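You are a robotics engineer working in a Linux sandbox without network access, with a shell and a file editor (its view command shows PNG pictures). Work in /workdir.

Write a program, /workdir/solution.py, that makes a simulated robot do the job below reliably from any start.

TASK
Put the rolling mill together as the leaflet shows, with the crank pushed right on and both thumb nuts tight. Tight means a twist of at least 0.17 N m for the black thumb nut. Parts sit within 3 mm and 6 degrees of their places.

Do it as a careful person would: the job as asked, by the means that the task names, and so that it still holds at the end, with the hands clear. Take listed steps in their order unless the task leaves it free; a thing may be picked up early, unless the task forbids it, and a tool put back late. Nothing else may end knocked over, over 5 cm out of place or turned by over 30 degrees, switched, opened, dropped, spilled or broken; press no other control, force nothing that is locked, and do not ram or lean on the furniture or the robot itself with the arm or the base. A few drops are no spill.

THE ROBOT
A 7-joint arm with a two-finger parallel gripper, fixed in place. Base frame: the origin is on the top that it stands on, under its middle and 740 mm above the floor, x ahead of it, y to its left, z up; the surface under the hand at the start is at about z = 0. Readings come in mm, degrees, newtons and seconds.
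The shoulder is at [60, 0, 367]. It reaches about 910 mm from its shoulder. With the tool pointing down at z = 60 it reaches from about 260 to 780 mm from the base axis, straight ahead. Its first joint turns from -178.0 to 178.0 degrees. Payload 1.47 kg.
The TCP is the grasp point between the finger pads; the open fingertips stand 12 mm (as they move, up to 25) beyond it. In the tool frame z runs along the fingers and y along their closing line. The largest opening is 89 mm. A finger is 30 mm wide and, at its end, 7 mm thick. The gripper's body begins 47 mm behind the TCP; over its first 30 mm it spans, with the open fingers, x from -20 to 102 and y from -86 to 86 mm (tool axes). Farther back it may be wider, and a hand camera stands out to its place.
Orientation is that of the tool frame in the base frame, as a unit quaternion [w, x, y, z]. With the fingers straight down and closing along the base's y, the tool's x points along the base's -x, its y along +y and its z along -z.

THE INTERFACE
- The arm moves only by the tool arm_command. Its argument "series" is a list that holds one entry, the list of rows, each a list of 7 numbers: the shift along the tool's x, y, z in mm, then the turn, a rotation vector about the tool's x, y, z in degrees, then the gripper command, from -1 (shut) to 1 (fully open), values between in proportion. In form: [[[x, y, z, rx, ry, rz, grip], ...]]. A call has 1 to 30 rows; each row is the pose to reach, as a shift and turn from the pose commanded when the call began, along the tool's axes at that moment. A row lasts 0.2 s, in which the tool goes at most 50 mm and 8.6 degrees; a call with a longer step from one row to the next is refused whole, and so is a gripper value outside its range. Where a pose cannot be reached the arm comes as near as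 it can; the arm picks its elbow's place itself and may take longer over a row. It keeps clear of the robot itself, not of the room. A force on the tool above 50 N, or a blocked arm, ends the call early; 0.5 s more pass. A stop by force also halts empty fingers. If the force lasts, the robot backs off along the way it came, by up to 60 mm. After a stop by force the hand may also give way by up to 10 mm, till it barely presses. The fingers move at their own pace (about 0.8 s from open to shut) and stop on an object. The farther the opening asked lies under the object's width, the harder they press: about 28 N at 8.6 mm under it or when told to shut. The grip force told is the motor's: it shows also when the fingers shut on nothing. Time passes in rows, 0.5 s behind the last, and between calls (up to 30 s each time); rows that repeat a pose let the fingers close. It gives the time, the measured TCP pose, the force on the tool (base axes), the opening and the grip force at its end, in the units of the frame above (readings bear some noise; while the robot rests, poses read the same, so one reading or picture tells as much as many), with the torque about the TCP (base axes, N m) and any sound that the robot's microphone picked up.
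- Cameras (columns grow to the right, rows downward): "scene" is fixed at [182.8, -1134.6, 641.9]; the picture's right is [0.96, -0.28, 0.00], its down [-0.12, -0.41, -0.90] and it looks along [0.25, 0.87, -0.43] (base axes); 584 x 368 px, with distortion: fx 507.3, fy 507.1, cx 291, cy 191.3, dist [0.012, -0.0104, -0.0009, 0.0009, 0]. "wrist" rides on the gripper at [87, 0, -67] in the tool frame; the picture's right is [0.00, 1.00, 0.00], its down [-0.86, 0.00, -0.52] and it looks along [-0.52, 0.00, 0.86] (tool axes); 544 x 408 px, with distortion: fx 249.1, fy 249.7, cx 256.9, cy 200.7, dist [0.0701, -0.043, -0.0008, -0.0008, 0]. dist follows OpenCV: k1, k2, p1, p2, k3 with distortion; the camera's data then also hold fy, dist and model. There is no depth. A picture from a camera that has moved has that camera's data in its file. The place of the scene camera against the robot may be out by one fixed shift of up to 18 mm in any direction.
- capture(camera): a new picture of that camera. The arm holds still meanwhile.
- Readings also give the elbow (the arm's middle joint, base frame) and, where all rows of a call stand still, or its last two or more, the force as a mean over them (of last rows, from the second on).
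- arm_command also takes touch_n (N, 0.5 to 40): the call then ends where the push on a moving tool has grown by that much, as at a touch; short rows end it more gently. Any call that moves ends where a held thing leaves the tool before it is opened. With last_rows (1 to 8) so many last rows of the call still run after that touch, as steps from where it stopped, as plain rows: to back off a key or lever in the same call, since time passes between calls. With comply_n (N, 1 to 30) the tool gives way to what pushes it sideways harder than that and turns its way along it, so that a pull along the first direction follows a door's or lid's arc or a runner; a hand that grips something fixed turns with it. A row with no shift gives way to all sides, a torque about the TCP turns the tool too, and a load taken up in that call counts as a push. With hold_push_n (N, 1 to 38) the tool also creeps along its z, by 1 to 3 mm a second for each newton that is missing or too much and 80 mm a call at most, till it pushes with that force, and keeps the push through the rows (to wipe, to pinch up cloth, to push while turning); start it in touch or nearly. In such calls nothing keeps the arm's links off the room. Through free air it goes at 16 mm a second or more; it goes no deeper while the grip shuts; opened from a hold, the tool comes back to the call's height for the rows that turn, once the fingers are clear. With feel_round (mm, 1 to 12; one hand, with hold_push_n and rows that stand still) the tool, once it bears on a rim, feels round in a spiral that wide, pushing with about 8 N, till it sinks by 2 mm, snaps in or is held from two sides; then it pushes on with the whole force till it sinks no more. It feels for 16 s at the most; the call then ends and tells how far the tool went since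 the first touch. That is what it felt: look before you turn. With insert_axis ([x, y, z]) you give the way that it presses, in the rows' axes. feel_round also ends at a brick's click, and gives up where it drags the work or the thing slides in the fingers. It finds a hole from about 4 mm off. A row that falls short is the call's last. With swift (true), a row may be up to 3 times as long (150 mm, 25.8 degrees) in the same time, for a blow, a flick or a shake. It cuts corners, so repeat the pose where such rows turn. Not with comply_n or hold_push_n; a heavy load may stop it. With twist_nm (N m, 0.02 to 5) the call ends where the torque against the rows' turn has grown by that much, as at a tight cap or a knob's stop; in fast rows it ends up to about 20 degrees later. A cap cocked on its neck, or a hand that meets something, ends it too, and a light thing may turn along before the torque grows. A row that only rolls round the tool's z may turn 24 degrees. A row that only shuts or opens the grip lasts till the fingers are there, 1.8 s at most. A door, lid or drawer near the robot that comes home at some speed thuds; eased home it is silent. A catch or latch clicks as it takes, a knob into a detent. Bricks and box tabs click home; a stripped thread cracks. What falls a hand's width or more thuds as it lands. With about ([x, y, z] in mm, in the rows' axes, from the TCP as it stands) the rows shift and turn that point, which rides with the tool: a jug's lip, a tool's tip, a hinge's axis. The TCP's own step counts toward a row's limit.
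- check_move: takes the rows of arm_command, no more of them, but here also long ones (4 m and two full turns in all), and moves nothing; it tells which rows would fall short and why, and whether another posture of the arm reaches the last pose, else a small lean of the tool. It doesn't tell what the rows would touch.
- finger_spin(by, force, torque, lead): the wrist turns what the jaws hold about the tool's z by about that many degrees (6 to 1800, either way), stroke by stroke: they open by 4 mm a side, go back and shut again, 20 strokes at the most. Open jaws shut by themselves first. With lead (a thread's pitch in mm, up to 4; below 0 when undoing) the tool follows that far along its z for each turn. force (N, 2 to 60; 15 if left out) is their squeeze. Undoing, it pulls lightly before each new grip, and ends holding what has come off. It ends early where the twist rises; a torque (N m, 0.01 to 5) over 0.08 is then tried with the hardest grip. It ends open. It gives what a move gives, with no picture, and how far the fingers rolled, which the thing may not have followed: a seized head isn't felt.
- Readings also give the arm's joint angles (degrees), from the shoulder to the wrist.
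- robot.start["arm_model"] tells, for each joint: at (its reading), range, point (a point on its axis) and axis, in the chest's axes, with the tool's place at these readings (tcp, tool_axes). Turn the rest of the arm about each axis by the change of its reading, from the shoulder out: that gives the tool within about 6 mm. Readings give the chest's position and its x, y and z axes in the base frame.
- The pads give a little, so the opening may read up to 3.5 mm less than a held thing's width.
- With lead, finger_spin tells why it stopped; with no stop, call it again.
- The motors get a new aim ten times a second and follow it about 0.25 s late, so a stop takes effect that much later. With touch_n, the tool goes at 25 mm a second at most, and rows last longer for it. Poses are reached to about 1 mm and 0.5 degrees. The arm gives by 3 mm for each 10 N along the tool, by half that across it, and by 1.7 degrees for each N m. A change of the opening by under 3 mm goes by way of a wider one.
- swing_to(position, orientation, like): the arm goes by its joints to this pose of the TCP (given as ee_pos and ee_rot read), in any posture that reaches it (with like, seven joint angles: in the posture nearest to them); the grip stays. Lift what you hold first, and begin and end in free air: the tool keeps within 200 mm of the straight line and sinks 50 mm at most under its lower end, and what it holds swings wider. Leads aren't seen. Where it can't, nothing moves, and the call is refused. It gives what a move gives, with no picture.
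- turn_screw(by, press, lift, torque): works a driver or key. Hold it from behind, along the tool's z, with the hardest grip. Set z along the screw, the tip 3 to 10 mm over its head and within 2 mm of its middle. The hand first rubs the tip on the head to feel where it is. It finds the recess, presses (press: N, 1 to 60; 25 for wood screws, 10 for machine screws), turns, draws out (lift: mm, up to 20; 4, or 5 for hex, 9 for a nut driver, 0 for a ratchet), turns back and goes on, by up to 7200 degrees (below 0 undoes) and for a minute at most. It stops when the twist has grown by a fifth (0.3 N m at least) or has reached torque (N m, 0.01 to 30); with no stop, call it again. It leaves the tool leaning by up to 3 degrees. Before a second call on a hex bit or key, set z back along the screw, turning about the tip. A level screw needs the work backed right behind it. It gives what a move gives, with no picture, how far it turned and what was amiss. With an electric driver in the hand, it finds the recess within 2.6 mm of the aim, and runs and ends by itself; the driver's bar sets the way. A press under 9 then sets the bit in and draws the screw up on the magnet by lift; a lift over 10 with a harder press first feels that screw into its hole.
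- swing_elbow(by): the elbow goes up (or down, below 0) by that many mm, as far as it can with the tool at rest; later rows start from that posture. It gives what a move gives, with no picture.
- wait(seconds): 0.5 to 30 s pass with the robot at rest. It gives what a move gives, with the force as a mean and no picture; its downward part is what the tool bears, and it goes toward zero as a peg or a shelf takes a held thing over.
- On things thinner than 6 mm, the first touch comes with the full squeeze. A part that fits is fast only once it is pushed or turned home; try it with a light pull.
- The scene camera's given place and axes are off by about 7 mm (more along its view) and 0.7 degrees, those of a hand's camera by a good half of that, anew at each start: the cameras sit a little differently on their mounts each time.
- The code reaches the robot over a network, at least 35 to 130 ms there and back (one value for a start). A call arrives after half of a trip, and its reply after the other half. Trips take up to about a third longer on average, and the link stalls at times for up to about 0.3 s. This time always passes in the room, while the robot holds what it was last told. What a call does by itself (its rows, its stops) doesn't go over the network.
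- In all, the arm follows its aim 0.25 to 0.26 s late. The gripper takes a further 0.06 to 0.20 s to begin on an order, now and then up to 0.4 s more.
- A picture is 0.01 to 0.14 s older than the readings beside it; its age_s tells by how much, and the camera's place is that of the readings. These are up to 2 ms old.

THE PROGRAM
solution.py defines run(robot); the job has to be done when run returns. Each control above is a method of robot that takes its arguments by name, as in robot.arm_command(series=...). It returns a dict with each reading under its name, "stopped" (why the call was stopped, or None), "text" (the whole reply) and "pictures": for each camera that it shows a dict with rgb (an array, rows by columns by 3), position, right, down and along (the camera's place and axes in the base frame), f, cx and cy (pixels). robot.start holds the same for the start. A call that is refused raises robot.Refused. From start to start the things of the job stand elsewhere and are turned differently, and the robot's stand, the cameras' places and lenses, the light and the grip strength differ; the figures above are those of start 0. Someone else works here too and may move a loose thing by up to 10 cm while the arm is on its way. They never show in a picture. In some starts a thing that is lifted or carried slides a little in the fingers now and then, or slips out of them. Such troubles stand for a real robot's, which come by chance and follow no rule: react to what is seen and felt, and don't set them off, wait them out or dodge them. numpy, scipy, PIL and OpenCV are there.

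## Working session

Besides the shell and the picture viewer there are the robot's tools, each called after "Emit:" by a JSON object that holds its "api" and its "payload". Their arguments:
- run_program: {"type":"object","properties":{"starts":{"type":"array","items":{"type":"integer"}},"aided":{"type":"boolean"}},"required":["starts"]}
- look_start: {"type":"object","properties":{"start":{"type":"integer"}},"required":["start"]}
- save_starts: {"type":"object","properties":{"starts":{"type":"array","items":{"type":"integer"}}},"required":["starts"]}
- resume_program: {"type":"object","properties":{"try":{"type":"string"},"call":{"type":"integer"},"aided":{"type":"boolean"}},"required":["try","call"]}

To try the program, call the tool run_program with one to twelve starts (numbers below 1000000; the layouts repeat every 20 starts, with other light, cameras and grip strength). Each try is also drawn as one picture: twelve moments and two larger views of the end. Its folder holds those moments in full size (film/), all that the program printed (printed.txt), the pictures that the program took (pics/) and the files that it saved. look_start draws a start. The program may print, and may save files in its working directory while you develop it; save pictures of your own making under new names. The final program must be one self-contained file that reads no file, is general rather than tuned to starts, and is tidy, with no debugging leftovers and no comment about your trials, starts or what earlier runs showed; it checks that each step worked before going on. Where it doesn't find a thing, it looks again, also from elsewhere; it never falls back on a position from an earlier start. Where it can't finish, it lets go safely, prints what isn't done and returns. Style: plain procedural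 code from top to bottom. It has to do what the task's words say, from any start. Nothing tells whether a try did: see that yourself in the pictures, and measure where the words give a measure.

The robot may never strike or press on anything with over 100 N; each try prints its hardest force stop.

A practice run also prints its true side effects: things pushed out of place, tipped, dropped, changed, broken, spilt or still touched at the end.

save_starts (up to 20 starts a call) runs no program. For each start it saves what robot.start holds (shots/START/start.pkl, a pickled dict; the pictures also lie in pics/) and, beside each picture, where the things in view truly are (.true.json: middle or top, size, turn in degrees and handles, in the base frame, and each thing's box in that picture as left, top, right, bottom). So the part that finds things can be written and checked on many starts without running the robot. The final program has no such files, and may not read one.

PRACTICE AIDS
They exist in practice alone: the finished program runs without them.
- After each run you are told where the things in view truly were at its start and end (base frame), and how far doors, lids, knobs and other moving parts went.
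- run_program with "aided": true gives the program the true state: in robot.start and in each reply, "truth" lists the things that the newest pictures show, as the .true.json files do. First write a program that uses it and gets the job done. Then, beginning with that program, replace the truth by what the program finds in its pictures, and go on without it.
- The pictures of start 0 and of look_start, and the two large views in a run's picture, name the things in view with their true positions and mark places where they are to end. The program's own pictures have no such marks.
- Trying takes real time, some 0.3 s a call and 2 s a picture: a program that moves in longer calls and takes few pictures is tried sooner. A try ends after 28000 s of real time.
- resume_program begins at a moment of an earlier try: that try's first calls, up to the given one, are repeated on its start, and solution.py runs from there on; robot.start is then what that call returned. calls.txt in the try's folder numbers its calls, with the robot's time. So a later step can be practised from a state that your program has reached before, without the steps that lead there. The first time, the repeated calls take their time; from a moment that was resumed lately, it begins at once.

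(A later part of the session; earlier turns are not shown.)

View /workdir/runs/049_start241/film.png

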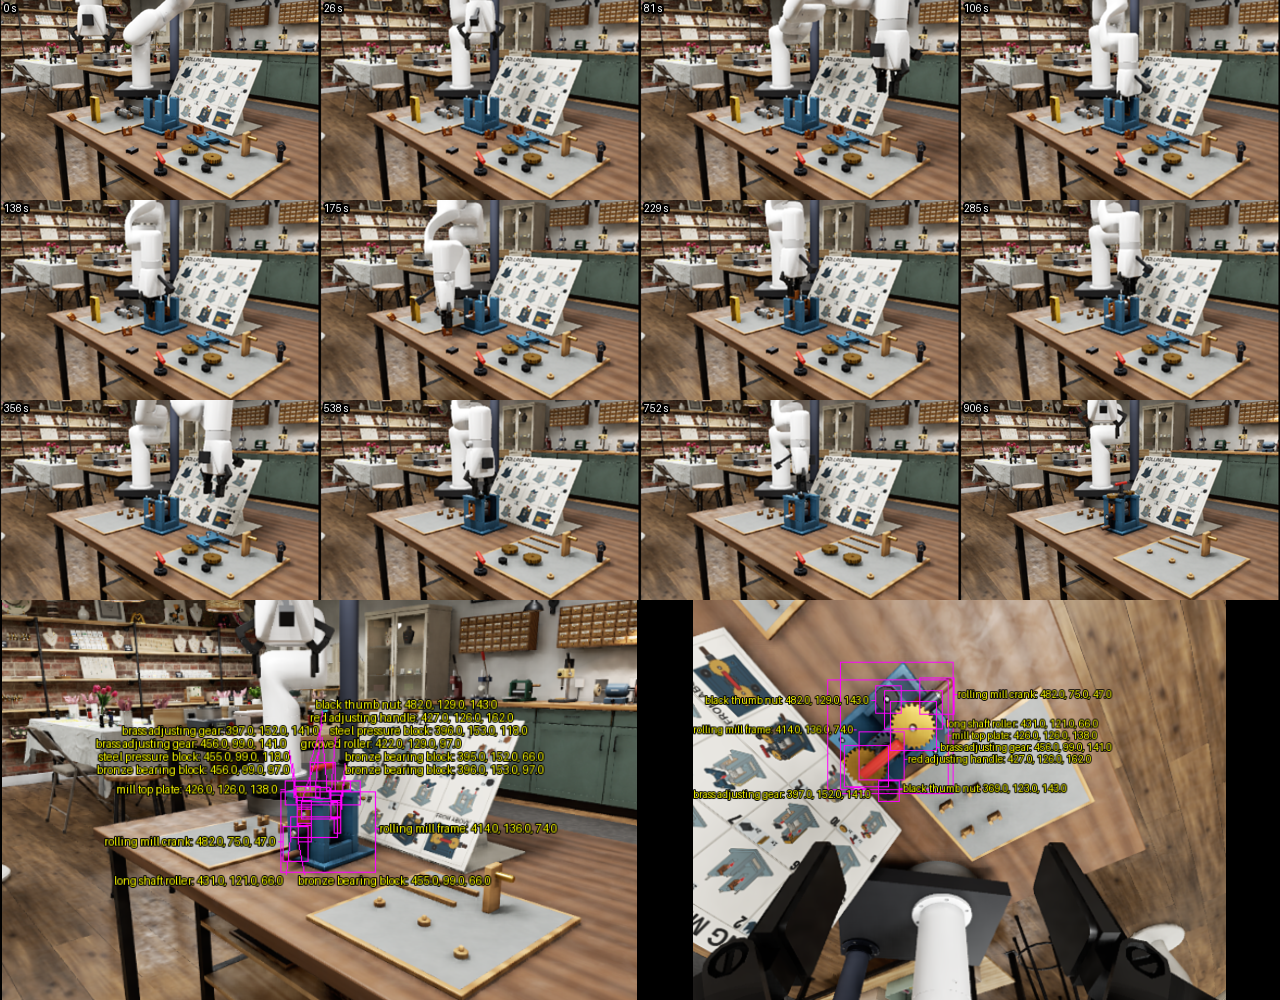

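```bash
cd /workdir && cat my/caps.py my/show.py; for s in 241 245 242 243; do echo == $s; python3 my/caps.py runs/049_start$s 750 2000 | tr '\n' ' ' | cut -c1-600; echo; done; sed -n 1,200p src/i_job.py
```

```text
import glob,json,sys
d=sys.argv[1]; a,b=map(float,sys.argv[2:4])
fs=sorted(glob.glob(d+'/pics/*wrist.json'),key=lambda f:int(f.split('/')[-1].split('_')[0]))
caps=[l.split() for l in open(d+'/calls.txt') if 'capture' in l]
for f,c in zip(fs[1:],caps):
    if a<float(c[1])<b:
        j=json.load(open(f)); print(f.split('/')[-1].split('_')[0],c[:2],[round(v) for v in j['position']],[round(v,2) for v in j['along']])
import sys,cv2,numpy as np,glob
d=sys.argv[1]; ids=sys.argv[2].split(','); cols=int(sys.argv[3]) if len(sys.argv)>3 else 3; sc=float(sys.argv[4]) if len(sys.argv)>4 else 0.75
ims=[]
for i in ids:
    f=glob.glob(f'{d}/pics/{int(i):03d}_wrist.png')
    if not f: print('no',i); continue
    im=cv2.imread(f[0]); im=cv2.resize(im,None,fx=sc,fy=sc,interpolation=cv2.INTER_AREA); cv2.putText(im,i,(5,18),0,0.6,(0,255,255),2); ims.append(im)
while len(ims)%cols: ims.append(ims[0]*0)
cv2.imwrite('my/t.png',np.vstack([np.hstack(ims[i:i+cols]) for i in range(0,len(ims),cols)]))
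== 241
367 ['326', '760.0'] [367, 210, 319] [0.02, -0.51, -0.86] 371 ['330', '766.8'] [759, 250, 191] [-0.49, -0.12, -0.86] 375 ['334', '773.6'] [757, 249, 110] [-0.5, -0.12, -0.86] 383 ['342', '782.4'] [489, 158, 255] [-0.52, -0.03, -0.85] 388 ['347', '789.4'] [490, 159, 306] [-0.52, -0.03, -0.86] 393 ['351', '794.3'] [644, 298, 181] [0.47, -0.05, -0.88] 396 ['354', '799.4'] [712, 157, 144] [0.09, 0.72, -0.68] 399 ['357', '807.1'] [783, 319, 201] [-0.31, -0.19, -0.93] 403 ['361', '813.8'] [795, 322, 125] [-0.32, -0.17, -0.93] 412 ['370', '824.9'] [460, 23, 272] [-0.02, 0.36, -0.93] 417 ['375', '832.

== 245
477 ['430', '868.0'] [529, 120, 319] [-0.14, -0.5, -0.86] 481 ['433', '872.4'] [821, 158, 184] [-0.52, -0.11, -0.85] 485 ['437', '879.0'] [816, 158, 107] [-0.51, -0.12, -0.85] 493 ['445', '888.9'] [626, -79, 261] [-0.52, 0.06, -0.85] 498 ['450', '895.8'] [626, -81, 318] [-0.52, 0.06, -0.85] 500 ['452', '898.3'] [582, 7, 318] [-0.25, -0.46, -0.85] 512 ['462', '1049.9'] [583, 6, 320] [-0.24, -0.45, -0.86] 516 ['466', '1057.5'] [649, 182, 190] [-0.48, -0.17, -0.86] 520 ['470', '1064.6'] [652, 180, 110] [-0.49, -0.18, -0.85] 527 ['477', '1072.4'] [585, -47, 257] [-0.52, -0.03, -0.85] 532 ['482', '

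== 242
364 ['321', '795.0'] [566, 92, 318] [-0.17, -0.49, -0.86] 368 ['325', '803.4'] [808, 172, 189] [-0.5, -0.13, -0.86] 373 ['329', '810.1'] [804, 172, 110] [-0.5, -0.13, -0.86] 381 ['337', '819.6'] [585, 22, 256] [-0.51, 0.11, -0.85] 386 ['342', '827.2'] [585, 23, 306] [-0.51, 0.11, -0.86] 390 ['346', '833.5'] [696, 118, 146] [0.5, 0.53, -0.68] 393 ['349', '840.9'] [662, 244, 144] [0.71, -0.18, -0.68] 397 ['352', '851.1'] [818, 221, 211] [-0.17, -0.05, -0.98] 401 ['356', '858.1'] [844, 228, 137] [-0.19, -0.05, -0.98] 409 ['364', '869.1'] [564, 39, 283] [-0.01, 0.19, -0.98] 414 ['369', '876.6'] [5

== 243
410 ['362', '880.7'] [557, 89, 318] [-0.17, -0.49, -0.85] 414 ['366', '888.4'] [771, 132, 187] [-0.5, -0.13, -0.86] 418 ['370', '895.2'] [774, 130, 110] [-0.5, -0.13, -0.86] 424 ['376', '903.0'] [836, 132, 273] [-0.51, -0.09, -0.86] 426 ['378', '905.6'] [664, 255, 274] [0.09, -0.51, -0.86] 430 ['382', '909.8'] [641, -18, 280] [0.16, 0.44, -0.88] 434 ['386', '914.5'] [549, 159, 275] [0.48, -0.18, -0.86] 436 ['388', '919.8'] [611, 143, 175] [0.48, -0.18, -0.86] 441 ['392', '925.6'] [729, 196, 174] [-0.18, -0.49, -0.86] 444 ['395', '933.0'] [774, 131, 188] [-0.5, -0.13, -0.86] 448 ['399', '939.4'



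# --------------------------------------------------------------- the steps

def make_step(kind, x, y, z, mouth):
    """A part's seat in the frame's axes, the way that leads clear of it, and how far out on that way it first meets its guide."""
    rise = 162 - z - MODELS[kind]["corners"][:, 2].min()
    way = [X * 36, X * 36 + Z * rise / 2, X * 36 + Z * rise] if kind == "crank" else [Z * rise * share for share in (0.25, 0.5, 1)]
    return dict(kind=kind, place=shift(x, y, z), way=way, mouth=mouth)


NUT_TRAVEL = 6
STEPS = [make_step("bearing", -40, 0, 50, 76), make_step("bearing", 40, 0, 50, 76), make_step("long roller", 0, 0, 66, 28),
         make_step("bearing", -40, 0, 81, 45), make_step("bearing", 40, 0, 81, 45), make_step("grooved roller", -0.5, 0, 97, 28),
         make_step("pressure block", -40, 0, 112, 14), make_step("pressure block", 40, 0, 112, 14),
         make_step("guard", -62.9, 0, 12.2, 7), make_step("plate", 0, 0, 126, 22.4),
         make_step("nut", 40, 40, 136 + NUT_TRAVEL, 6.4), make_step("nut", -40, -40, 136 + NUT_TRAVEL, 6.4),
         make_step("gear", -40, 0, 136, 13.5), make_step("gear", 40, 0, 136, 13.5), make_step("handle", 0, 0, 136, 13.5),
         make_step("crank", 63.8, 0, 66, 28)]


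def seat_of(step):
    return known("frame")["pose"] @ step["place"]


def way_of(step):
    return [known("frame")["pose"][:3, :3] @ shifted for shifted in step["way"]]


def seats(step, others, choice=None):
    return holds_at(step["kind"], like_poses(step["kind"], seat_of(step)), way_of(step), others, choice)


def sits(part, step, leeway=1):
    kind, pose, seat = part["kind"], part["pose"], seat_of(step)
    if kind in ROUND:
        angle = angle_between(pose[:3, :3] @ ROUND[kind], seat[:3, :3] @ ROUND[kind])
    else:
        angle = min(differ(pose, like)[1] for like in like_poses(kind, seat))
    log(f"  sits {(inverse(seat) @ pose)[:3, 3].round(1)} {angle:.1f}") if differ(pose, seat)[0] < 30 else 0  #dev
    return differ(pose, seat)[0] < 2.7 * leeway and angle < 5.5 * leeway


def move_mill(change):
    for thing in things:
        if thing.get("seated"):
            thing["pose"] = change @ thing["pose"]


def sight_mill(picture, kind="frame"):
    """Follow the mill's small shifts by one of its big parts, if the picture shows enough of that."""
    anchor = known(kind)
    screens = screens_for(anchor)
    if outline(MODELS[kind], anchor["pose"], picture, 300, screens)[3] < 0.1:
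        log("  mill out of view")  #dev
        return
    pose = refine(kind, anchor["pose"], [picture], ON_TABLE, (4, 2.5, 1.5, 1), screens, most=600)
    merit = agreement(kind, pose, [picture], screens, 0.15)
    log(f"  {kind} merit {merit:.2f} moved {(inverse(anchor['pose']) @ pose)[:2, 3].round(1)} {yaw_of(inverse(anchor['pose']) @ pose):.1f}")  #dev
    if merit < 0.33 or differ(pose, anchor["pose"])[0] > 6:
        known("frame")["sure"] = False
        raise Trouble("the mill isn't where it was")
    if differ(pose, anchor["pose"])[0] < 3.5:
        pose = refine(kind, anchor["pose"], [picture], np.array([0.3, 0.3, 0, 0, 0, 0.2]), (3, 2, 1.5, 1), screens, most=600)
        log(f"   firm {(inverse(anchor['pose']) @ pose)[:2, 3].round(1)} {yaw_of(inverse(anchor['pose']) @ pose):.1f}")  #dev
    move_mill(pose @ inverse(anchor["pose"]))


def find_mill_again():
    frame = known("frame")
    views = views_of(centre_of(frame), 3, 340, 100)
    found = find_frame(views)
    starts = [frame["pose"]] + ([] if found is None else [found, found @ turn(Z * 180)])
    poses = [refine("frame", start, views, ON_TABLE, (5, 3, 2, 1.5, 1), most=600) for start in starts]
    merits = [agreement("frame", pose, views) - differ(pose, frame["pose"])[1] / 1500 for pose in poses]
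    log("  mill again", np.round(merits, 2), [np.round(differ(pose, frame["pose"]), 1) for pose in poses])  #dev
    if max(merits) < 0.2:
        raise Trouble("the mill isn't to be seen")
    move_mill(poses[np.argmax(merits)] @ inverse(frame["pose"]))
    frame["sure"] = True


def clearance(kind, poses, others):
    return np.min([distances(MODELS[kind], np.array(poses), MODELS[t["kind"]], t["pose"]) for t in others], 0)


def crank_fits(pose, margin):
    """Whether the crank could be put on a mill that stood in a pose."""
    step, fixtures = STEPS[-1], [thing for thing in fixed_things() if thing["kind"] != "frame"]
    mill = [dict(kind="frame", pose=pose)] + [dict(kind=other["kind"], pose=pose @ other["place"]) for other in STEPS[:-1]]
    seat, way = pose @ step["place"], [pose[:3, :3] @ shifted for shifted in step["way"]]
    return clearance("crank", [shift(*shifted) @ seat for shifted in way], fixtures).min() > margin and choose_grasp(
        holds_at("crank", [seat], way, fixtures + mill))


def plan_room():
    """A grasp on the bare frame, at its place and at a place close by where the crank has room; or None."""
    frame, middle = known("frame"), shift(*centre_of(known("frame")))
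    moves = [turn(Z * heading) @ shift(far) @ turn(Z * (yaw - heading))
             for far in (30, 50, 65, 80) for yaw in (0, 15, -15, 30, -30, 45, -45) for heading in range(0, 360, 20)]
    tight = min(5, clearance("frame", [frame["pose"]], besides(frame))[0] - 1)
    for margin, move in itertools.product((18, 6), moves):
        way = [middle @ part_of(move, share) @ inverse(middle) @ frame["pose"] for share in (0.1, 0.3, 0.6, 1)]
        if np.all(clearance("frame", way, besides(frame)) > (tight, tight, tight, 8)) and crank_fits(way[-1], margin):
            holds = choose_grasp(*[holds_at("frame", [pose], [], besides(frame)) for pose in (frame["pose"], way[-1])])
            if holds:
                return holds


def make_room():
    """Slide the bare frame a little way off if the crank could not be put on where it stands."""
    frame = known("frame")
    for _ in range(3):
        get_clear(STEPS[0])
        if crank_fits(frame["pose"], 0):
            return
        holds = plan_room()
        if not holds:
            break
        reach_for(frame, holds[0])
        set_fingers(0)
        log("  frame grasp", now["gap"], now["force"], np.round(differ(holds[0]["pose"], holds[1]["pose"])), now["robot"].calls)  #dev
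        if abs(now["gap"] - holds[0]["width"]) < 4:
            straight(holds[1]["pose"] @ inverse(holds[1]["grip"]), pace=3, touch_n=40)
            move_mill(now["tool"] @ holds[0]["grip"] @ inverse(frame["pose"]))
        log("  frame slid", now["gap"], now["force"], now["stopped"])  #dev
        note("slid", snap())  #dev
        now["retreat"] = [now["aim"] @ shift(z=-back) for back in (10, 22, 40, STAND_OFF)]
        set_fingers(holds[0]["opening"])
    raise Trouble("there is no room for the crank")


def locate(step):
    """A loose part for a step, with its pose well known; None if there is none to be found."""
    kind, arcs, leads = step["kind"], ARCS + [(radius, -twist, azimuths) for radius, twist, azimuths in ARCS], []
    for _ in range(45):
        loose = [thing for thing in loose_things() if thing["kind"] == kind]
        part = max(loose, key=lambda part: (bool(part.get("handled")), part["sure"], part["merit"]), default=None)
        if part and part["sure"]:
            return part
        if part:
            if not examine(part) and part["merit"] > 0.45:
                hunt(kind, centre_of(part))
        elif leads:
            things.append(leads.pop(0))
        elif arcs:
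            leads = leads_for(kind, sweep(*arcs.pop(0)))
            log("  leads", kind, [(round(float(t["merit"]), 2), centre_of(t).round().tolist(), round(angle_between(t["pose"][:3, 2], Z))) for t in leads])  #dev


def short_of(kind, rest, pose):
    """Attitudes from which a part that now lies in a pose settles into a rest: that one, and some on the way there."""
    up = min((like[2, :3] for like in like_poses(kind, pose)), key=lambda up: angle_between(up, rest[2, :3]) - up[0])
    return [rest @ turn(unit(np.cross(up, rest[2, :3])) * angle) for angle in (0, 10, 20)[:1 if kind in TOP_HEAVY else 3]]


def way_up(part):
    """The shifts that take a loose part clear of its place: straight up, or out from under what it would catch on."""
    def rooms(way, others):
        return clearance(part["kind"], [shift(*shifted) @ part["pose"] for shifted in way], others)

    overhangs = [known("stand"), dict(known("easel"), kind="leaflet")]
    others = overhangs + [thing for thing in besides(part) if thing["kind"] != "easel"]
    if rooms([Z * 30, Z * 60, Z * 90], overhangs).min() > 12 and rooms([Z * up for up in range(20, 71, 10)], others).min() > 4:
        return LIFT
    outs = [carry(turn(Z * heading), X * 45) for heading in range(0, 360, 20)]
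    ways = [[first, Z * 21 + out, Z * 60 + out] for out in outs for first in (Z * 20, Z * 6 + out / 3)]
    return max(ways, key=lambda way: rooms([way[0] / 2, way[0], way[1], (way[1] + way[2]) / 2, way[2]], others) @ (4, 4, 2, 1, 1)
               - np.linalg.norm(centre_of(part) + way[2] - now["shoulder"]) / 4)


def plan_stopover(part, lying, attitude, goals, dearest=np.inf):
    """A plan to lay a part on a free spot so that a second grasp takes it on to one of the goals; or None."""
    aside = set_downs(part, resting_poses(part, [attitude]))
    for _ in range(12):
        second = choose_grasp(aside, goals)
        if not second or second[0]["cost"] > dearest:
            break
        first = choose_grasp(lying, set_downs(part, like_poses(part["kind"], second[0]["pose"]), lying["choice"]))
        if first:
            return part, first[0], [first[1]["pose"]]
        aside["costs"][:, second[0]["column"]] = aside["guesses"][:, second[0]["column"]] = np.inf


def plan_aside(part, lift):
    """A plan that takes a part to a free spot, as upright as may be, or such that it can be set upright next; or None."""
    kind, pose = part["kind"], part["pose"]
    lying, rough = holds_at(kind, like_poses(kind, pose), lift, besides(part)), holds_at(kind, [pose], lift, besides(part), rough_grasps(part))
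    better = [set_downs(part, resting_poses(part, short_of(kind, rest, pose))) for rest in MODELS[kind]["rests"] if rest[2, 2] > pose[2, 2] + 0.3]
    for goals in better:
        holds = choose_grasp(lying, goals)
        if holds:
            return part, holds[0], [holds[1]["pose"]]
    for table in (lying, rough):
        plan = next(filter(None, (plan_stopover(part, table, pose, goals) for goals in better)), None)
        holds = plan or choose_grasp(table, set_downs(part, resting_poses(part, [pose]), table["choice"]))
        if holds:
            return plan or (part, holds[0], [holds[1]["pose"]])
```

```bash
cd /workdir && cat > my/check.py <<'E'
# montage: for each try of a run, the picture taken after the 2nd nut was tightened (shows guard, plate, both nuts)
import glob,json,sys,cv2,numpy as np
ims=[]
for d in sorted(glob.glob(f'runs/{sys.argv[1]}_*')):
    fs=sorted(glob.glob(d+'/pics/*wrist.png'),key=lambda f:int(f.split('/')[-1].split('_')[0]))
    L=[l.split() for l in open(d+'/calls.txt')]
    caps=[int(l[0]) for l in L if 'capture' in l]
    spin=max(int(l[0]) for l in L if 'finger_spin' in l)
    k=next(i for i,c in enumerate(caps) if c>spin)
    im=cv2.imread(fs[1+k])[60:360,107:407]; im=((im/255.)**.7*255).astype(np.uint8)
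    cv2.putText(im,d.split('start')[1],(3,15),0,.55,(0,255,0),2); ims.append(im)
while len(ims)%4: ims.append(ims[0]*0)
cv2.imwrite('my/t.png',np.vstack([np.hstack(ims[i:i+4]) for i in range(0,len(ims),4)]))
E
python3 my/check.py 049; sed -n 200,500p src/i_job.py | grep -v "#dev"
```

```text
def plan_move(part, step):
    """What to pick up, by which hold, and where to put it down if no one grasp takes the part to its seat."""
    kind, others, lift = part["kind"], besides(part), way_up(part)
    if distances(MODELS[kind], part["pose"][None], MODELS["frame"], known("frame")["pose"])[0] < 6 and centre_of(part)[2] > 30:
        lift = way_of(step) if differ(part["pose"], seat_of(step))[0] < step["mouth"] else [Z * 20, Z * 50, Z * (185 - centre_of(part)[2])]
    lying, seated = holds_at(kind, like_poses(kind, part["pose"]), lift, others), seats(step, others)
    direct = choose_grasp(lying, seated)
    cost = direct[0]["cost"] if direct else np.inf
    plan = cost > 7 and plan_stopover(part, lying, np.eye(4), seated, cost - 3)
    plan = plan or ((part, direct[0], []) if direct else plan_aside(part, lift))
    neighbours = [t for t in loose_things() if t is not part and differ(t["pose"], part["pose"])[0] < 130]
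    for neighbour in sorted(neighbours, key=lambda t: differ(t["pose"], part["pose"])[0]):
        plan = plan or plan_aside(neighbour, way_up(neighbour))
    if not plan:
        part["sure"] = False
        doubts.append(dict(part))
        awkward.clear()
        raise Trouble("no way to grasp it")
    return plan


def tap_round(goal, mouth):
    """Set a part down lightly at one spot after the other round its aim, till it sinks in. How far short of the goal it ends."""
    for k in range(32):
        x, y = np.sqrt(k) * 0.5 * np.cos(2.4 * k), np.sqrt(k) * 0.3 * np.sin(2.4 * k)
        aim = shift(*known("frame")["pose"][:3, :2] @ (x, y)) @ goal
        through([shift(z=max(0, mouth + 4 - (now["aim"] - aim)[2, 3])) @ now["aim"], shift(z=mouth + 4) @ aim], 20)
        short = feel_toward(aim, Z, [mouth, 0], 3, 10)
        if short < mouth - 3.5:
            break
    return short


def set_in(step, goal):
    """Take the held part by feel along its guide. How far short of the goal it ends."""
    outward = unit(way_of(step)[0])
    corner = [shift(*way_of(step)[0]) @ goal] * (step["kind"] == "crank")
    now["retreat"] = [*corner, now["aim"]]
    through([*corner, shift(*outward * (step["mouth"] + 4)) @ goal], 20)
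    if step["kind"] == "guard":
        return tap_round(goal, step["mouth"])
    short = feel_toward(goal, outward, [step["mouth"], 0], 8, 10)
    for _ in range(3):
        if short > 2:
            follow([now["aim"]] * 2, hold_push_n=12, feel_round=3, insert_axis=(-outward @ now["aim"][:3, :3]).tolist())
            short = (now["tool"] - goal)[:3, 3] @ outward
    return short


def check_seat(part, step, felt_home):
    """Look whether a part that was let go sits; where it was felt to, a rougher agreement will do."""
    kind, seat, picture, screens = part["kind"], part["pose"], snap(), screens_for(part)
    play = np.r_[1 + 4 * (step["way"][0] != 0), 3, 3, 3]
    pose = refine(kind, seat, [picture], play, screens=screens, axes=seat_of(step)[:3, :3])
    merit = agreement(kind, pose, [picture], screens, 0.2)
    part["sure"] = merit > (0.4 if felt_home else 0.55) and sits(dict(part, pose=pose), step)
    if not part["sure"]:
        found = examine(part) or hunt(kind, centre_of(part))
        if felt_home and (not found or sits(found, step, 2)):
            things[:] = besides(found) + [dict(part, sure=True)]


def insert(step, hold):
    """Bring the held part over its seat, set it in, and look whether it sits."""
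    part, like = now["held"], inverse(seat_of(step)) @ hold["pose"]
    travel(shift(*hold["way"][-1]) @ hold["pose"] @ inverse(part["grip"]), hold["clear_posture"])
    picture = snap()
    if not measure_grip(picture):
        part["tries"] = np.inf
        raise Trouble("it doesn't sit in the fingers as it did")
    part["tries"] += 1
    sight_mill(picture, "plate" if step["kind"] in ("gear", "handle") else "frame")
    short = set_in(step, seat_of(step) @ like @ inverse(part["grip"]))
    if short > min(5, step["mouth"] - 3) or short < -7:
        raise Trouble("it won't go in")
    thuds = now["thuds"]
    let_go(hold)
    part["pose"] = seat_of(step) @ like
    check_seat(part, step, -4 < short < 2 and thuds == now["thuds"])


def get_clear(step):
    """After a trouble: draw back, and look for what was dropped or moved."""
    part, place = now["held"], now["tool"][:3, 3]
    if part and abs(now["gap"] - part["gap"]) > 4:
        now["held"] = None
        set_fingers(0)
        part.update(gap=now["gap"], width=max(part["width"], round(now["gap"])), tries=np.inf)
        now["held"] = part if now["gap"] > 3 else None
    draw_back()
    if not known("frame")["sure"]:
        find_mill_again()
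    if part and not now["held"]:
        hunt(step["kind"], place, [seat_of(step)])


def fit(step):
    """Get a part onto its seat, with new attempts where something goes wrong."""
    for _ in range(30):
        try:
            get_clear(step)
            if now["held"]:
                holds = now["held"]["tries"] < 2 and choose_grasp(seats(step, things, present_grasp()))
                if holds:
                    insert(step, holds[0])
                else:
                    put_down()
                continue
            part = locate(step)
            if not part:
                break
            if sits(part, step):
                part["seated"] = True
                return part
            part, hold, aside = plan_move(part, step)
            if not part["sure"]:
                examine(part)
                continue
            pick(part, hold)
            if aside:
                put_down(aside)
        except now["mishaps"] as trouble:
            print(f"{step['kind']}: {trouble}")
    raise Trouble(f"the {step['kind']} couldn't be fitted")


# The wrist is wound back beforehand, so that its strokes of half a turn stay clear of its stop.
SPIN_TWISTS = range(70, 131, 15)


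def spin_nut(tool, loosen):
    """Come down round a nut and turn it till the twist is well over what is asked. True if it got there."""
    now["retreat"] = [now["aim"]]
    straight(tool @ shift(z=-20), pace=22)
    if feel_toward(tool, Z, [], 6, 0) > 2.5:
        raise Trouble("the fingers met something")
    for by in [-240] * loosen + [1800] * 3:
        reply = reading(now["robot"].finger_spin(by=by, force=15, torque=0.26 if by > 0 else 0.4, lead=float(np.sign(by))))
        now.update(aim=now["tool"], opening=now["gap"])
        if now["stopped"] and by > 0:
            break
    tight = "torque asked for" in (now["stopped"] or "")
    set_fingers(max(now["gap"], 36))
    now["retreat"] = [now["aim"] @ shift(z=-back) for back in (10, 22, 40, STAND_OFF)]
    draw_back()
    return tight


def tighten(nut, step):
    """Screw down a nut that has been set on its stud, and see that it bears on the plate."""
    spin, tight = one_grasp(shift(z=10.5) @ turn(X * 180) @ shift(z=4.5 - fingertip(25)), 25), False
    for _ in range(5):
        try:
            get_clear(step)
            outward = shift(*nut["pose"][:3, 3]) @ turn(Z * azimuth_of(nut["pose"][:3, 3]))
            holds = choose_grasp(holds_at("nut", [outward @ turn(Z * twist) for twist in SPIN_TWISTS], LIFT[:1], besides(nut), spin))
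            if not holds:
                break
            tool = holds[0]["pose"] @ inverse(holds[0]["grip"])
            travel(tool @ shift(z=-STAND_OFF), holds[0]["back_posture"], holds[0]["opening"])
            picture, screens, before = snap(), screens_for(nut), nut["pose"]
            sight_mill(picture)
            poses = [refine("nut", shift(z=-down) @ seat_of(step), [picture], np.r_[0, 0, 9, 0, 0, 0], screens=screens) for down in (0, 3, 6)]
            nut["pose"] = max(poses, key=lambda pose: agreement("nut", pose, [picture], screens))
            rise = (nut["pose"] - seat_of(step))[2, 3] + NUT_TRAVEL
            if tight and rise < 2.5:
                return
            tight = spin_nut(shift(*(nut["pose"] - before)[:3, 3]) @ tool, loosen=tight)
        except now["mishaps"] as trouble:
            print(f"nut: {trouble}")
    raise Trouble("a nut couldn't be tightened")


def take_stock(pictures):
    """Find the loose parts: first those that are plainly seen, then the rest between them."""
    for plainly in (True, False):
        for part in find_parts(pictures, list(filter(lacking, WANTED)), centre_of(known("frame")), 560):
            kind, pose = part["kind"], part["pose"]
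            part["sure"] = part["merit"] > 0.52 and rested(kind, pose) is not None and (pose[2, 2] > 0.9 or "roller" in kind)
            if lacking(kind) and (part["sure"] if plainly else part["merit"] > 0.33):
                things.append(part)


def stand_by():
    """Take the open hand high above the table and the arm into a plain posture."""
    pose = upright_tool(azimuth_of(now["tool"][:3, 3]), 400, 360, 0)
    travel(pose, posture_at(pose), FULL_OPENING)


def survey():
    """Find the frame, the easel, the trays and the parts, and the camera's true seat on the hand."""
    del things[1:]
    straight(shift(z=max(0, 370 - now["aim"][2, 3])) @ now["aim"])
    stand_by()
    pose = upright_tool(-35, 250, 350, 0)
    travel(pose, posture_at(pose))
    pictures = [snap()]
    now["white"] = white_of(pictures)
    for arc in ARCS:
        pictures += sweep(*arc)
        pose = find_frame(pictures)
        if pose is not None:
            break
    else:
        raise Trouble("the frame isn't to be found")
    frame = dict(kind="frame", pose=pose, seated=True, sure=True)
    off_side = azimuth_of(centre_of(frame)) - np.clip(azimuth_of(centre_of(frame)), 0, 60)
    if abs(off_side - now["ahead"]) > 12:
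        now["ahead"] = off_side
        pictures += sweep(*ARCS[0])
    frame["pose"] = refine("frame", pose, best_views(pictures, centre_of(frame), 8), ON_TABLE, (4, 3, 2, 1.5), calibrate=True)
    things.append(frame)
    things.append(find_easel(pictures))
    pictures += views_of(centre_of(frame), 4, 260, 85)
    views = best_views(pictures, centre_of(frame), 10)
    pose = max([frame["pose"], frame["pose"] @ turn(Z * 180)], key=lambda pose: agreement("frame", pose, views))
    frame["pose"] = refine("frame", pose, views, ON_TABLE, (4, 3, 2, 1.5, 1, 1), calibrate=True, most=600)
    if agreement("frame", frame["pose"], views) < 0.3:
        raise Trouble("the frame isn't clearly seen")
    places = list(plain_oblongs(pictures, 276, 250, 2))
    for place in sorted(places, key=lambda place: differ(place, now["tool"])[0]):
        pictures += views_of(place[:3, 3], 2, 330, 100)
    things.extend(find_trays(pictures, places))
    take_stock(pictures)


def withdraw():
    """Put down what is still held, and raise the hand clear of everything."""
    if now["held"] and now["gap"] < 3:
        now["held"] = None
    draw_back()
    if now["held"]:
        put_down()
    stand_by()


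def insist(action):
    """Carry an action out, in up to three goes. True if it got done."""
    for _ in range(3):
        try:
            action()
            return True
        except now["mishaps"] as trouble:
            print(trouble)
    return False


def run(robot):
    #final begin(robot)
    #final left = list(STEPS)
    try:
        #final if not insist(survey):
            raise Trouble("the table couldn't be made out")
        #final insist(make_room)
        while left:
            part = fit(left[0])
            if part["kind"] == "nut":
                tighten(part, left[0])
            left.pop(0)
    except Trouble as trouble:
        print(f"Not done: {', '.join(step['kind'] for step in left)} ({trouble})")
    insist(withdraw)
```

View /workdir/my/t.png

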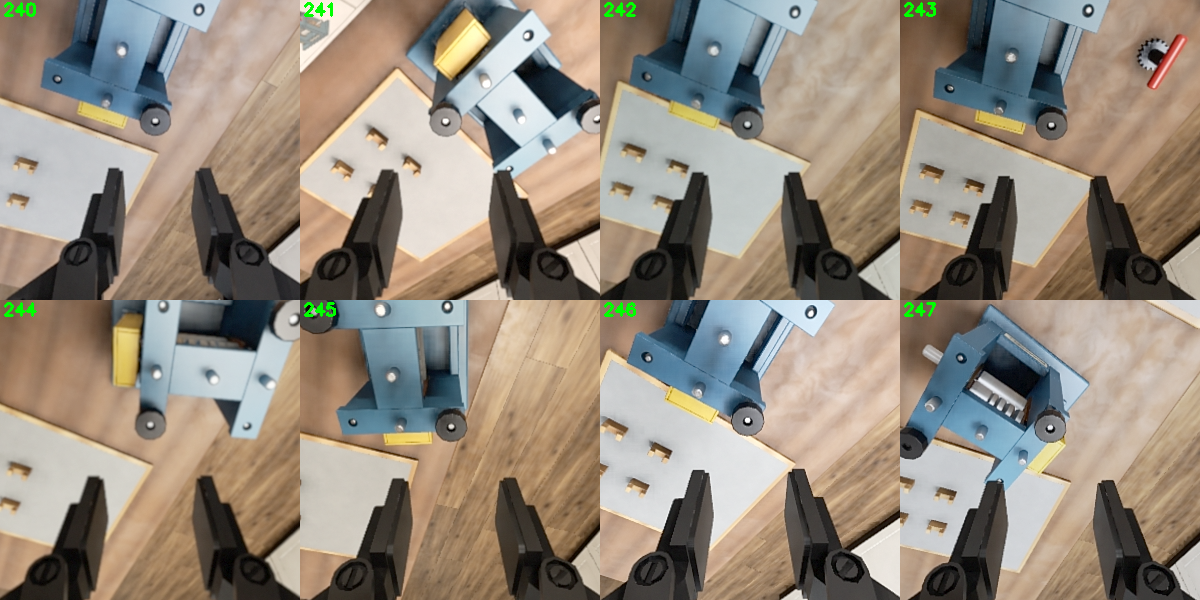

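Emit:
{"api": "run_program", "payload": {"starts": [248,249,250,251,252,253,254,255]}}

```text
start 248: the program ran to its end; ended at 966 s after 453 calls; force stops 0; side effects: none; picture: runs/050_start248/film.png
truly, at the start (base frame, mm): rolling mill frame middle [408.0, 129.0, 74.0], turned -154.0 degrees; bronze bearing block middle [318.0, -208.0, 24.0], turned 144.0 degrees; bronze bearing block middle [355.0, -174.0, 24.0], turned -46.0 degrees; bronze bearing block middle [415.0, -220.0, 16.0], turned -124.0 degrees; bronze bearing block middle [249.0, -180.0, 24.0], turned 46.0 degrees; long shaft roller middle [219.0, -30.0, 28.0], turned 45.0 degrees; steel pressure block middle [466.0, -144.0, 11.0], turned -104.0 degrees; grooved roller middle [255.0, -86.0, 28.0], turned 45.0 degrees; steel pressure block middle [250.0, -253.0, 14.0], turned -127.0 degrees; yellow gear guard middle [591.0, 87.0, 54.0], turned -139.0 degrees; mill top plate middle [523.0, -33.0, 12.0], turned -91.0 degrees; brass adjusting gear middle [622.0, 182.0, 21.0], turned 45.0 degrees; brass adjusting gear middle [681.0, 243.0, 21.0], turned 45.0 degrees; red adjusting handle middle [801.0, 260.0, 34.0], turned -117.0 degrees; rolling mill crank middle [746.0, 353.0, 37.0], turned -17.0 degrees; black thumb nut middle [736.0, 94.0, 8.0], turned 169.0 degrees
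truly, at the end (base frame, mm): rolling mill frame middle [408.0, 129.0, 74.0], turned -154.0 degrees; bronze bearing block middle [358.0, 105.0, 97.0], turned -154.0 degrees; bronze bearing block middle [359.0, 106.0, 66.0], turned -154.0 degrees; long shaft roller middle [387.0, 120.0, 66.0], turned -155.0 degrees; grooved roller middle [401.0, 126.0, 97.0], turned -154.0 degrees; steel pressure block middle [431.0, 139.0, 118.0], turned -154.0 degrees; yellow gear guard middle [450.0, 150.0, 66.0], turned -155.0 degrees; mill top plate middle [395.0, 123.0, 138.0], turned 26.0 degrees; brass adjusting gear middle [431.0, 140.0, 141.0], turned 11.0 degrees; brass adjusting gear middle [359.0, 106.0, 141.0], turned -4.0 degrees; red adjusting handle middle [395.0, 123.0, 162.0], turned 26.0 degrees; black thumb nut middle [376.0, 69.0, 143.0], turned 159.0 degrees; black thumb nut middle [413.0, 176.0, 143.0], turned 112.0 degrees; rolling mill leaflet middle [279.0, 293.0, 133.0], turned 48.0 degrees; roller board middle [283.0, -106.0, 15.0], turned 45.0 degrees

start 249: the program ran to its end; ended at 1133 s after 546 calls; force stops 0; side effects: none; picture: runs/050_start249/film.png
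truly, at the start (base frame, mm): rolling mill frame middle [467.0, 97.0, 74.0], turned -94.0 degrees; bronze bearing block middle [428.0, -273.0, 16.0], turned 62.0 degrees; bronze bearing block middle [219.0, -249.0, 20.0], turned -67.0 degrees; bronze bearing block middle [564.0, -72.0, 16.0], turned -125.0 degrees; bronze bearing block middle [304.0, -322.0, 22.0], turned -102.0 degrees; long shaft roller middle [254.0, -66.0, 28.0], turned 45.0 degrees; steel pressure block middle [386.0, -148.0, 14.0], turned 45.0 degrees; grooved roller middle [290.0, -122.0, 28.0], turned 45.0 degrees; steel pressure block middle [366.0, -25.0, 14.0], turned 16.0 degrees; yellow gear guard middle [473.0, -132.0, 62.0], turned 118.0 degrees; mill top plate middle [684.0, 361.0, 20.0], turned 169.0 degrees; brass adjusting gear middle [661.0, 145.0, 21.0], turned 45.0 degrees; brass adjusting gear middle [721.0, 205.0, 21.0], turned 45.0 degrees; red adjusting handle middle [583.0, 5.0, 26.0], turned -161.0 degrees; rolling mill crank middle [758.0, 272.0, 37.0], turned -153.0 degrees; black thumb nut middle [837.0, 121.0, 8.0], turned -105.0 degrees
truly, at the end (base frame, mm): rolling mill frame middle [467.0, 97.0, 74.0], turned -94.0 degrees; bronze bearing block middle [469.0, 123.0, 66.0], turned 86.0 degrees; bronze bearing block middle [469.0, 123.0, 97.0], turned 86.0 degrees; bronze bearing block middle [462.0, 43.0, 66.0], turned -94.0 degrees; bronze bearing block middle [463.0, 43.0, 97.0], turned -94.0 degrees; long shaft roller middle [465.0, 75.0, 66.0], turned -94.0 degrees; grooved roller middle [467.0, 90.0, 97.0], turned -94.0 degrees; steel pressure block middle [463.0, 43.0, 118.0], turned 86.0 degrees; yellow gear guard middle [470.0, 145.0, 66.0],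 turned -95.0 degrees; mill top plate middle [466.0, 83.0, 138.0], turned -94.0 degrees; brass adjusting gear middle [469.0, 123.0, 141.0], turned 56.0 degrees; brass adjusting gear middle [463.0, 43.0, 141.0], turned 56.0 degrees; red adjusting handle middle [466.0, 83.0, 162.0], turned -94.0 degrees; rolling mill crank middle [460.0, 7.0, 47.0], turned -94.0 degrees; black thumb nut middle [429.0, 125.0, 143.0], turned -64.0 degrees; black thumb nut middle [503.0, 40.0, 143.0], turned 12.0 degrees
bearing: it slipped in the fingers or out of them
crank: it has turned in the fingers

start 250: the program ran to its end; ended at 1231 s after 603 calls; force stops 0; side effects: none; picture: runs/050_start250/film.png
truly, at the start (base frame, mm): rolling mill frame middle [442.0, 138.0, 74.0], turned -142.0 degrees; bronze bearing block middle [445.0, -178.0, 19.0], turned 175.0 degrees; bronze bearing block middle [268.0, 80.0, 24.0], turned -22.0 degrees; bronze bearing block middle [610.0, 70.0, 16.0], turned -131.0 degrees; bronze bearing block middle [508.0, 54.0, 16.0], turned 151.0 degrees; long shaft roller middle [219.0, -30.0, 28.0], turned 45.0 degrees; steel pressure block middle [325.0, 4.0, 14.0], turned -3.0 degrees; grooved roller middle [255.0, -86.0, 28.0], turned 45.0 degrees; steel pressure block middle [444.0, -15.0, 6.0], turned -179.0 degrees; yellow gear guard middle [254.0, -254.0, 62.0], turned -56.0 degrees; mill top plate middle [562.0, 287.0, 28.0], turned 43.0 degrees; brass adjusting gear middle [620.0, 191.0, 21.0], turned 43.0 degrees; brass adjusting gear middle [682.0, 249.0, 21.0], turned 43.0 degrees; red adjusting handle middle [763.0, 320.0, 34.0], turned 75.0 degrees; rolling mill crank middle [665.0, 363.0, 37.0],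 turned 171.0 degrees; black thumb nut middle [674.0, 67.0, 12.0], turned -142.0 degrees
truly, at the end (base frame, mm): rolling mill frame middle [442.0, 138.0, 74.0], turned -142.0 degrees; bronze bearing block middle [399.0, 104.0, 97.0], turned -142.0 degrees; bronze bearing block middle [400.0, 104.0, 66.0], turned 38.0 degrees; bronze bearing block middle [462.0, 153.0, 66.0], turned -142.0 degrees; bronze bearing block middle [462.0, 153.0, 97.0], turned -142.0 degrees; long shaft roller middle [424.0, 124.0, 66.0], turned -142.0 degrees; steel pressure block middle [400.0, 104.0, 118.0], turned -141.0 degrees; grooved roller middle [435.0, 133.0, 97.0], turned -142.0 degrees; yellow gear guard middle [480.0, 167.0, 66.0], turned -142.0 degrees; mill top plate middle [430.0, 129.0, 138.0], turned 38.0 degrees; brass adjusting gear middle [462.0, 153.0, 141.0], turned 24.0 degrees; brass adjusting gear middle [399.0, 103.0, 141.0], turned -6.0 degrees; red adjusting handle middle [430.0, 128.0, 162.0], turned -142.0 degrees; rolling mill crank middle [371.0, 81.0, 47.0], turned -142.0 degrees; black thumb nut middle [437.0, 185.0, 143.0], turned -80.0 degrees; black thumb nut middle [424.0, 72.0, 143.0], turned -69.0 degrees
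bearing: it slipped in the fingers or out of them
bearing: it slipped in the fingers or out of them
plate: it slipped in the fingers or out of them
nut: the grasp missed

start 251: the program ran to its end; ended at 1816 s after 873 calls; force stops 0; side effects: none; picture: runs/050_start251/film.png
truly, at the start (base frame, mm): rolling mill frame middle [482.0, 2.0, 74.0], turned 47.0 degrees; bronze bearing block middle [405.0, -129.0, 24.0], turned 103.0 degrees; bronze bearing block middle [453.0, -301.0, 20.0], turned -175.0 degrees; bronze bearing block middle [306.0, -397.0, 19.0], turned 88.0 degrees; bronze bearing block middle [294.0, -17.0, 20.0], turned -144.0 degrees; long shaft roller middle [264.0, -124.0, 28.0], turned 43.0 degrees; steel pressure block middle [601.0, -154.0, 6.0], turned -76.0 degrees; grooved roller middle [299.0, -181.0, 28.0], turned 43.0 degrees; steel pressure block middle [298.0, -285.0, 14.0], turned -70.0 degrees; yellow gear guard middle [386.0, 42.0, 54.0], turned -63.0 degrees; mill top plate middle [552.0, 164.0, 28.0], turned 24.0 degrees; brass adjusting gear middle [661.0, 74.0, 21.0], turned 45.0 degrees; brass adjusting gear middle [721.0, 134.0, 21.0], turned 45.0 degrees; red adjusting handle middle [776.0, 233.0, 34.0], turned 71.0 degrees; rolling mill crank middle [722.0, 301.0, 37.0], turned 86.0 degrees; black thumb nut middle [642.0, -53.0, 8.0], turned -141.0 degrees
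truly, at the end (base frame, mm): rolling mill frame middle [482.0, 2.0, 74.0], turned 47.0 degrees; bronze bearing block middle [519.0, 42.0, 66.0], turned -133.0 degrees; bronze bearing block middle [520.0, 42.0, 97.0], turned 47.0 degrees; steel pressure block middle [465.0, -16.0, 118.0], turned -134.0 degrees; yellow gear guard middle [450.0, -33.0, 66.0], turned 47.0 degrees; mill top plate middle [493.0, 14.0, 138.0], turned 47.0 degrees; brass adjusting gear middle [521.0, 42.0, 141.0], turned -58.0 degrees; brass adjusting gear middle [466.0, -15.0, 141.0], turned 17.0 degrees; red adjusting handle middle [493.0, 14.0, 162.0], turned -133.0 degrees; rolling mill crank middle [544.0, 69.0, 47.0], turned 46.0 degrees; black thumb nut middle [490.0, 70.0, 143.0], turned -155.0 degrees; black thumb nut middle [494.0, -43.0, 143.0], turned -66.0 degrees; rolling mill leaflet middle [313.0, 204.0, 133.0], turned 40.0 degrees; gear board middle [693.0, 163.0, 40.0], turned 45.0 degrees
bearing: it slipped in the fingers or out of them
bearing: it slipped in the fingers or out of them
bearing: it slipped in the fingers or out of them
bearing: it has turned in the fingers
nut: it slipped in the fingers or out of them
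gear: it slipped in the fingers or out of them
handle: it slipped in the fingers or out of them
handle: it slipped in the fingers or out of them
crank: it slipped in the fingers or out of them

start 252: the program ran to its end; ended at 1175 s after 524 calls; force stops 0; side effects: none; picture: runs/050_start252/film.png
truly, at the start (base frame, mm): rolling mill frame middle [256.0, 412.0, 74.0], turned 84.0 degrees; bronze bearing block middle [440.0, 142.0, 24.0], turned -5.0 degrees; bronze bearing block middle [489.0, 213.0, 20.0], turned 103.0 degrees; bronze bearing block middle [434.0, 323.0, 16.0], turned 11.0 degrees; long shaft roller middle [226.0, 133.0, 28.0], turned 90.0 degrees; steel pressure block middle [376.0, 108.0, 14.0], turned 159.0 degrees; grooved roller middle [291.0, 119.0, 28.0], turned 90.0 degrees; steel pressure block middle [507.0, 24.0, 6.0], turned -11.0 degrees; yellow gear guard middle [368.0, -78.0, 54.0], turned 171.0 degrees; mill top plate middle [416.0, 478.0, 16.0], turned 86.0 degrees; brass adjusting gear middle [360.0, 575.0, 21.0], turned 88.0 degrees; brass adjusting gear middle [363.0, 660.0, 21.0], turned 88.0 degrees; red adjusting handle middle [483.0, 629.0, 26.0], turned -28.0 degrees; rolling mill crank middle [272.0, 788.0, 37.0], turned 84.0 degrees; black thumb nut middle [300.0, 541.0, 16.0], turned 72.0 degrees; black thumb nut middle [420.0, 672.0, 16.0], turned 2.0 degrees
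truly, at the end (base frame, mm): rolling mill frame middle [256.0, 412.0, 74.0], turned 84.0 degrees; bronze bearing block middle [262.0, 466.0, 97.0], turned 84.0 degrees; bronze bearing block middle [262.0, 466.0, 66.0], turned -96.0 degrees; long shaft roller middle [258.0, 435.0, 66.0], turned 84.0 degrees; grooved roller middle [257.0, 420.0, 97.0], turned 84.0 degrees; steel pressure block middle [262.0, 466.0, 118.0], turned -96.0 degrees; yellow gear guard middle [251.0, 364.0, 66.0], turned 84.0 degrees; mill top plate middle [258.0, 427.0, 138.0], turned 84.0 degrees; brass adjusting gear middle [254.0, 388.0, 141.0], turned 69.0 degrees; brass adjusting gear middle [262.0, 467.0, 141.0], turned 54.0 degrees; red adjusting handle middle [258.0, 427.0, 162.0], turned -99.0 degrees; rolling mill crank middle [265.0, 503.0, 47.0], turned 84.0 degrees; black thumb nut middle [293.0, 383.0, 143.0], turned 79.0 degrees; black thumb nut middle [222.0, 471.0, 143.0], turned -7.0 degrees; rolling mill leaflet middle [14.0, 448.0, 133.0], turned 96.0 degrees; roller board middle [325.0, 125.0, 15.0], turned 90.0 degrees
pressure block: it doesn't lie as it seemed to
handle: it won't go in

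start 253: the program ran to its end; ended at 956 s after 446 calls; force stops 0; side effects: none; picture: runs/050_start253/film.png
truly, at the start (base frame, mm): rolling mill frame middle [481.0, 45.0, 74.0], turned 21.0 degrees; bronze bearing block middle [417.0, -83.0, 24.0], turned -21.0 degrees; bronze bearing block middle [446.0, -201.0, 24.0], turned 111.0 degrees; bronze bearing block middle [273.0, -326.0, 12.0], turned -118.0 degrees; bronze bearing block middle [400.0, -156.0, 24.0], turned 42.0 degrees; long shaft roller middle [280.0, -96.0, 28.0], turned 46.0 degrees; steel pressure block middle [499.0, -272.0, 6.0], turned 117.0 degrees; grooved roller middle [317.0, -152.0, 28.0], turned 46.0 degrees; steel pressure block middle [667.0, -33.0, 6.0], turned -117.0 degrees; yellow gear guard middle [565.0, -72.0, 54.0], turned -68.0 degrees; mill top plate middle [662.0, 354.0, 19.0], turned 148.0 degrees; brass adjusting gear middle [697.0, 110.0, 21.0], turned 45.0 degrees; brass adjusting gear middle [757.0, 170.0, 21.0], turned 45.0 degrees; red adjusting handle middle [626.0, 149.0, 42.0], turned -21.0 degrees; rolling mill crank middle [773.0, 242.0, 37.0], turned 138.0 degrees; black thumb nut middle [694.0, -92.0, 8.0], turned 111.0 degrees
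truly, at the end (base frame, mm): rolling mill frame middle [481.0, 44.0, 74.0], turned 21.0 degrees; bronze bearing block middle [532.0, 64.0, 66.0], turned 21.0 degrees; bronze bearing block middle [533.0, 64.0, 97.0], turned -159.0 degrees; long shaft roller middle [502.0, 53.0, 66.0], turned 21.0 degrees; steel pressure block middle [533.0, 64.0, 118.0], turned 21.0 degrees; grooved roller middle [491.0, 47.0, 97.0], turned 21.0 degrees; yellow gear guard middle [436.0, 27.0, 66.0], turned 21.0 degrees; mill top plate middle [496.0, 51.0, 138.0], turned -159.0 degrees; brass adjusting gear middle [459.0, 37.0, 141.0], turned 6.0 degrees; brass adjusting gear middle [534.0, 64.0, 141.0], turned -9.0 degrees; red adjusting handle middle [497.0, 51.0, 162.0], turned 21.0 degrees; rolling mill crank middle [566.0, 77.0, 47.0], turned 20.0 degrees; black thumb nut middle [519.0, 101.0, 143.0], turned 104.0 degrees; black thumb nut middle [472.0, -2.0, 143.0], turned -115.0 degrees; rolling mill leaflet middle [370.0, 256.0, 133.0], turned 46.0 degrees; roller board middle [346.0, -172.0, 15.0], turned 46.0 degrees
plate: it doesn't lie as it seemed to

start 254: the program ran to its end; ended at 1118 s after 522 calls; force stops 0; side effects: none; picture: runs/050_start254/film.png
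truly, at the start (base frame, mm): rolling mill frame middle [254.0, 395.0, 74.0], turned -154.0 degrees; bronze bearing block middle [433.0, -59.0, 12.0], turned 114.0 degrees; bronze bearing block middle [321.0, 249.0, 21.0], turned -155.0 degrees; bronze bearing block middle [432.0, 395.0, 16.0], turned 106.0 degrees; bronze bearing block middle [501.0, 107.0, 16.0], turned 104.0 degrees; long shaft roller middle [218.0, 121.0, 28.0], turned 88.0 degrees; steel pressure block middle [384.0, 300.0, 6.0], turned 104.0 degrees; grooved roller middle [283.0, 104.0, 28.0], turned 88.0 degrees; steel pressure block middle [453.0, 470.0, 6.0], turned 14.0 degrees; yellow gear guard middle [375.0, 127.0, 62.0], turned -174.0 degrees; mill top plate middle [247.0, 587.0, 28.0], turned 117.0 degrees; brass adjusting gear middle [365.0, 570.0, 21.0], turned 90.0 degrees; brass adjusting gear middle [365.0, 655.0, 21.0], turned 90.0 degrees; red adjusting handle middle [140.0, 646.0, 26.0], turned 86.0 degrees; black thumb nut middle [488.0, 541.0, 8.0], turned 101.0 degrees; black thumb nut middle [460.0, 667.0, 16.0], turned 69.0 degrees
truly, at the end (base frame, mm): rolling mill frame middle [307.0, 390.0, 74.0], turned -126.0 degrees; bronze bearing block middle [275.0, 346.0, 97.0], turned -126.0 degrees; bronze bearing block middle [321.0, 410.0, 97.0], turned 54.0 degrees; bronze bearing block middle [275.0, 346.0, 66.0], turned -126.0 degrees; bronze bearing block middle [322.0, 410.0, 66.0], turned -127.0 degrees; long shaft roller middle [295.0, 372.0, 66.0], turned -127.0 degrees; steel pressure block middle [274.0, 345.0, 118.0], turned -126.0 degrees; grooved roller middle [301.0, 383.0, 97.0], turned -126.0 degrees; steel pressure block middle [322.0, 409.0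, 118.0], turned 54.0 degrees; yellow gear guard middle [336.0, 428.0, 66.0], turned -126.0 degrees; mill top plate middle [299.0, 378.0, 138.0], turned 54.0 degrees; brass adjusting gear middle [323.0, 411.0, 141.0], turned 39.0 degrees; brass adjusting gear middle [275.0, 346.0, 141.0], turned -156.0 degrees; red adjusting handle middle [298.0, 378.0, 162.0], turned 54.0 degrees; rolling mill crank middle [253.0, 317.0, 47.0], turned -126.0 degrees; black thumb nut middle [290.0, 434.0, 143.0], turned 78.0 degrees

start 255: the program ran to its end; ended at 1072 s after 515 calls; force stops 0; side effects: none; picture: runs/050_start255/film.png
truly, at the start (base frame, mm): rolling mill frame middle [475.0, 105.0, 74.0], turned -67.0 degrees; bronze bearing block middle [459.0, -51.0, 16.0], turned 14.0 degrees; bronze bearing block middle [235.0, -276.0, 21.0], turned -67.0 degrees; bronze bearing block middle [197.0, -202.0, 24.0], turned 111.0 degrees; bronze bearing block middle [607.0, 49.0, 16.0], turned -63.0 degrees; long shaft roller middle [239.0, -70.0, 28.0], turned 45.0 degrees; steel pressure block middle [307.0, -338.0, 13.0], turned 139.0 degrees; grooved roller middle [275.0, -126.0, 28.0], turned 45.0 degrees; steel pressure block middle [349.0, 54.0, 6.0], turned 105.0 degrees; yellow gear guard middle [557.0, -128.0, 54.0], turned -41.0 degrees; mill top plate middle [651.0, 309.0, 27.0], turned -69.0 degrees; brass adjusting gear middle [689.0, 153.0, 21.0], turned 51.0 degrees; brass adjusting gear middle [743.0, 219.0, 21.0], turned 51.0 degrees; red adjusting handle middle [752.0, 26.0, 26.0], turned -74.0 degrees; rolling mill crank middle [792.0, 292.0, 37.0], turned 24.0 degrees; black thumb nut middle [782.0, 88.0, 10.0],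 turned -120.0 degrees
truly, at the end (base frame, mm): rolling mill frame middle [475.0, 105.0, 74.0], turned -67.0 degrees; bronze bearing block middle [496.0, 55.0, 66.0], turned 113.0 degrees; bronze bearing block middle [496.0, 55.0, 97.0], turned -67.0 degrees; bronze bearing block middle [465.0, 128.0, 97.0], turned 113.0 degrees; bronze bearing block middle [464.0, 128.0, 66.0], turned -67.0 degrees; long shaft roller middle [484.0, 83.0, 66.0], turned -67.0 degrees; grooved roller middle [478.0, 96.0, 97.0], turned -67.0 degrees; yellow gear guard middle [456.0, 149.0, 66.0], turned -68.0 degrees; mill top plate middle [481.0, 91.0, 138.0], turned -67.0 degrees; brass adjusting gear middle [466.0, 128.0, 141.0], turned 84.0 degrees; brass adjusting gear middle [497.0, 54.0, 141.0], turned 84.0 degrees; red adjusting handle middle [482.0, 91.0, 162.0], turned -67.0 degrees; rolling mill crank middle [511.0, 21.0, 47.0], turned -67.0 degrees; black thumb nut middle [428.0, 112.0, 143.0], turned -125.0 degrees; black thumb nut middle [533.0, 70.0, 143.0], turned -42.0 degrees; rolling mill leaflet middle [299.0, 235.0, 133.0], turned 41.0 degrees
pressure block: the grasp missed
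```

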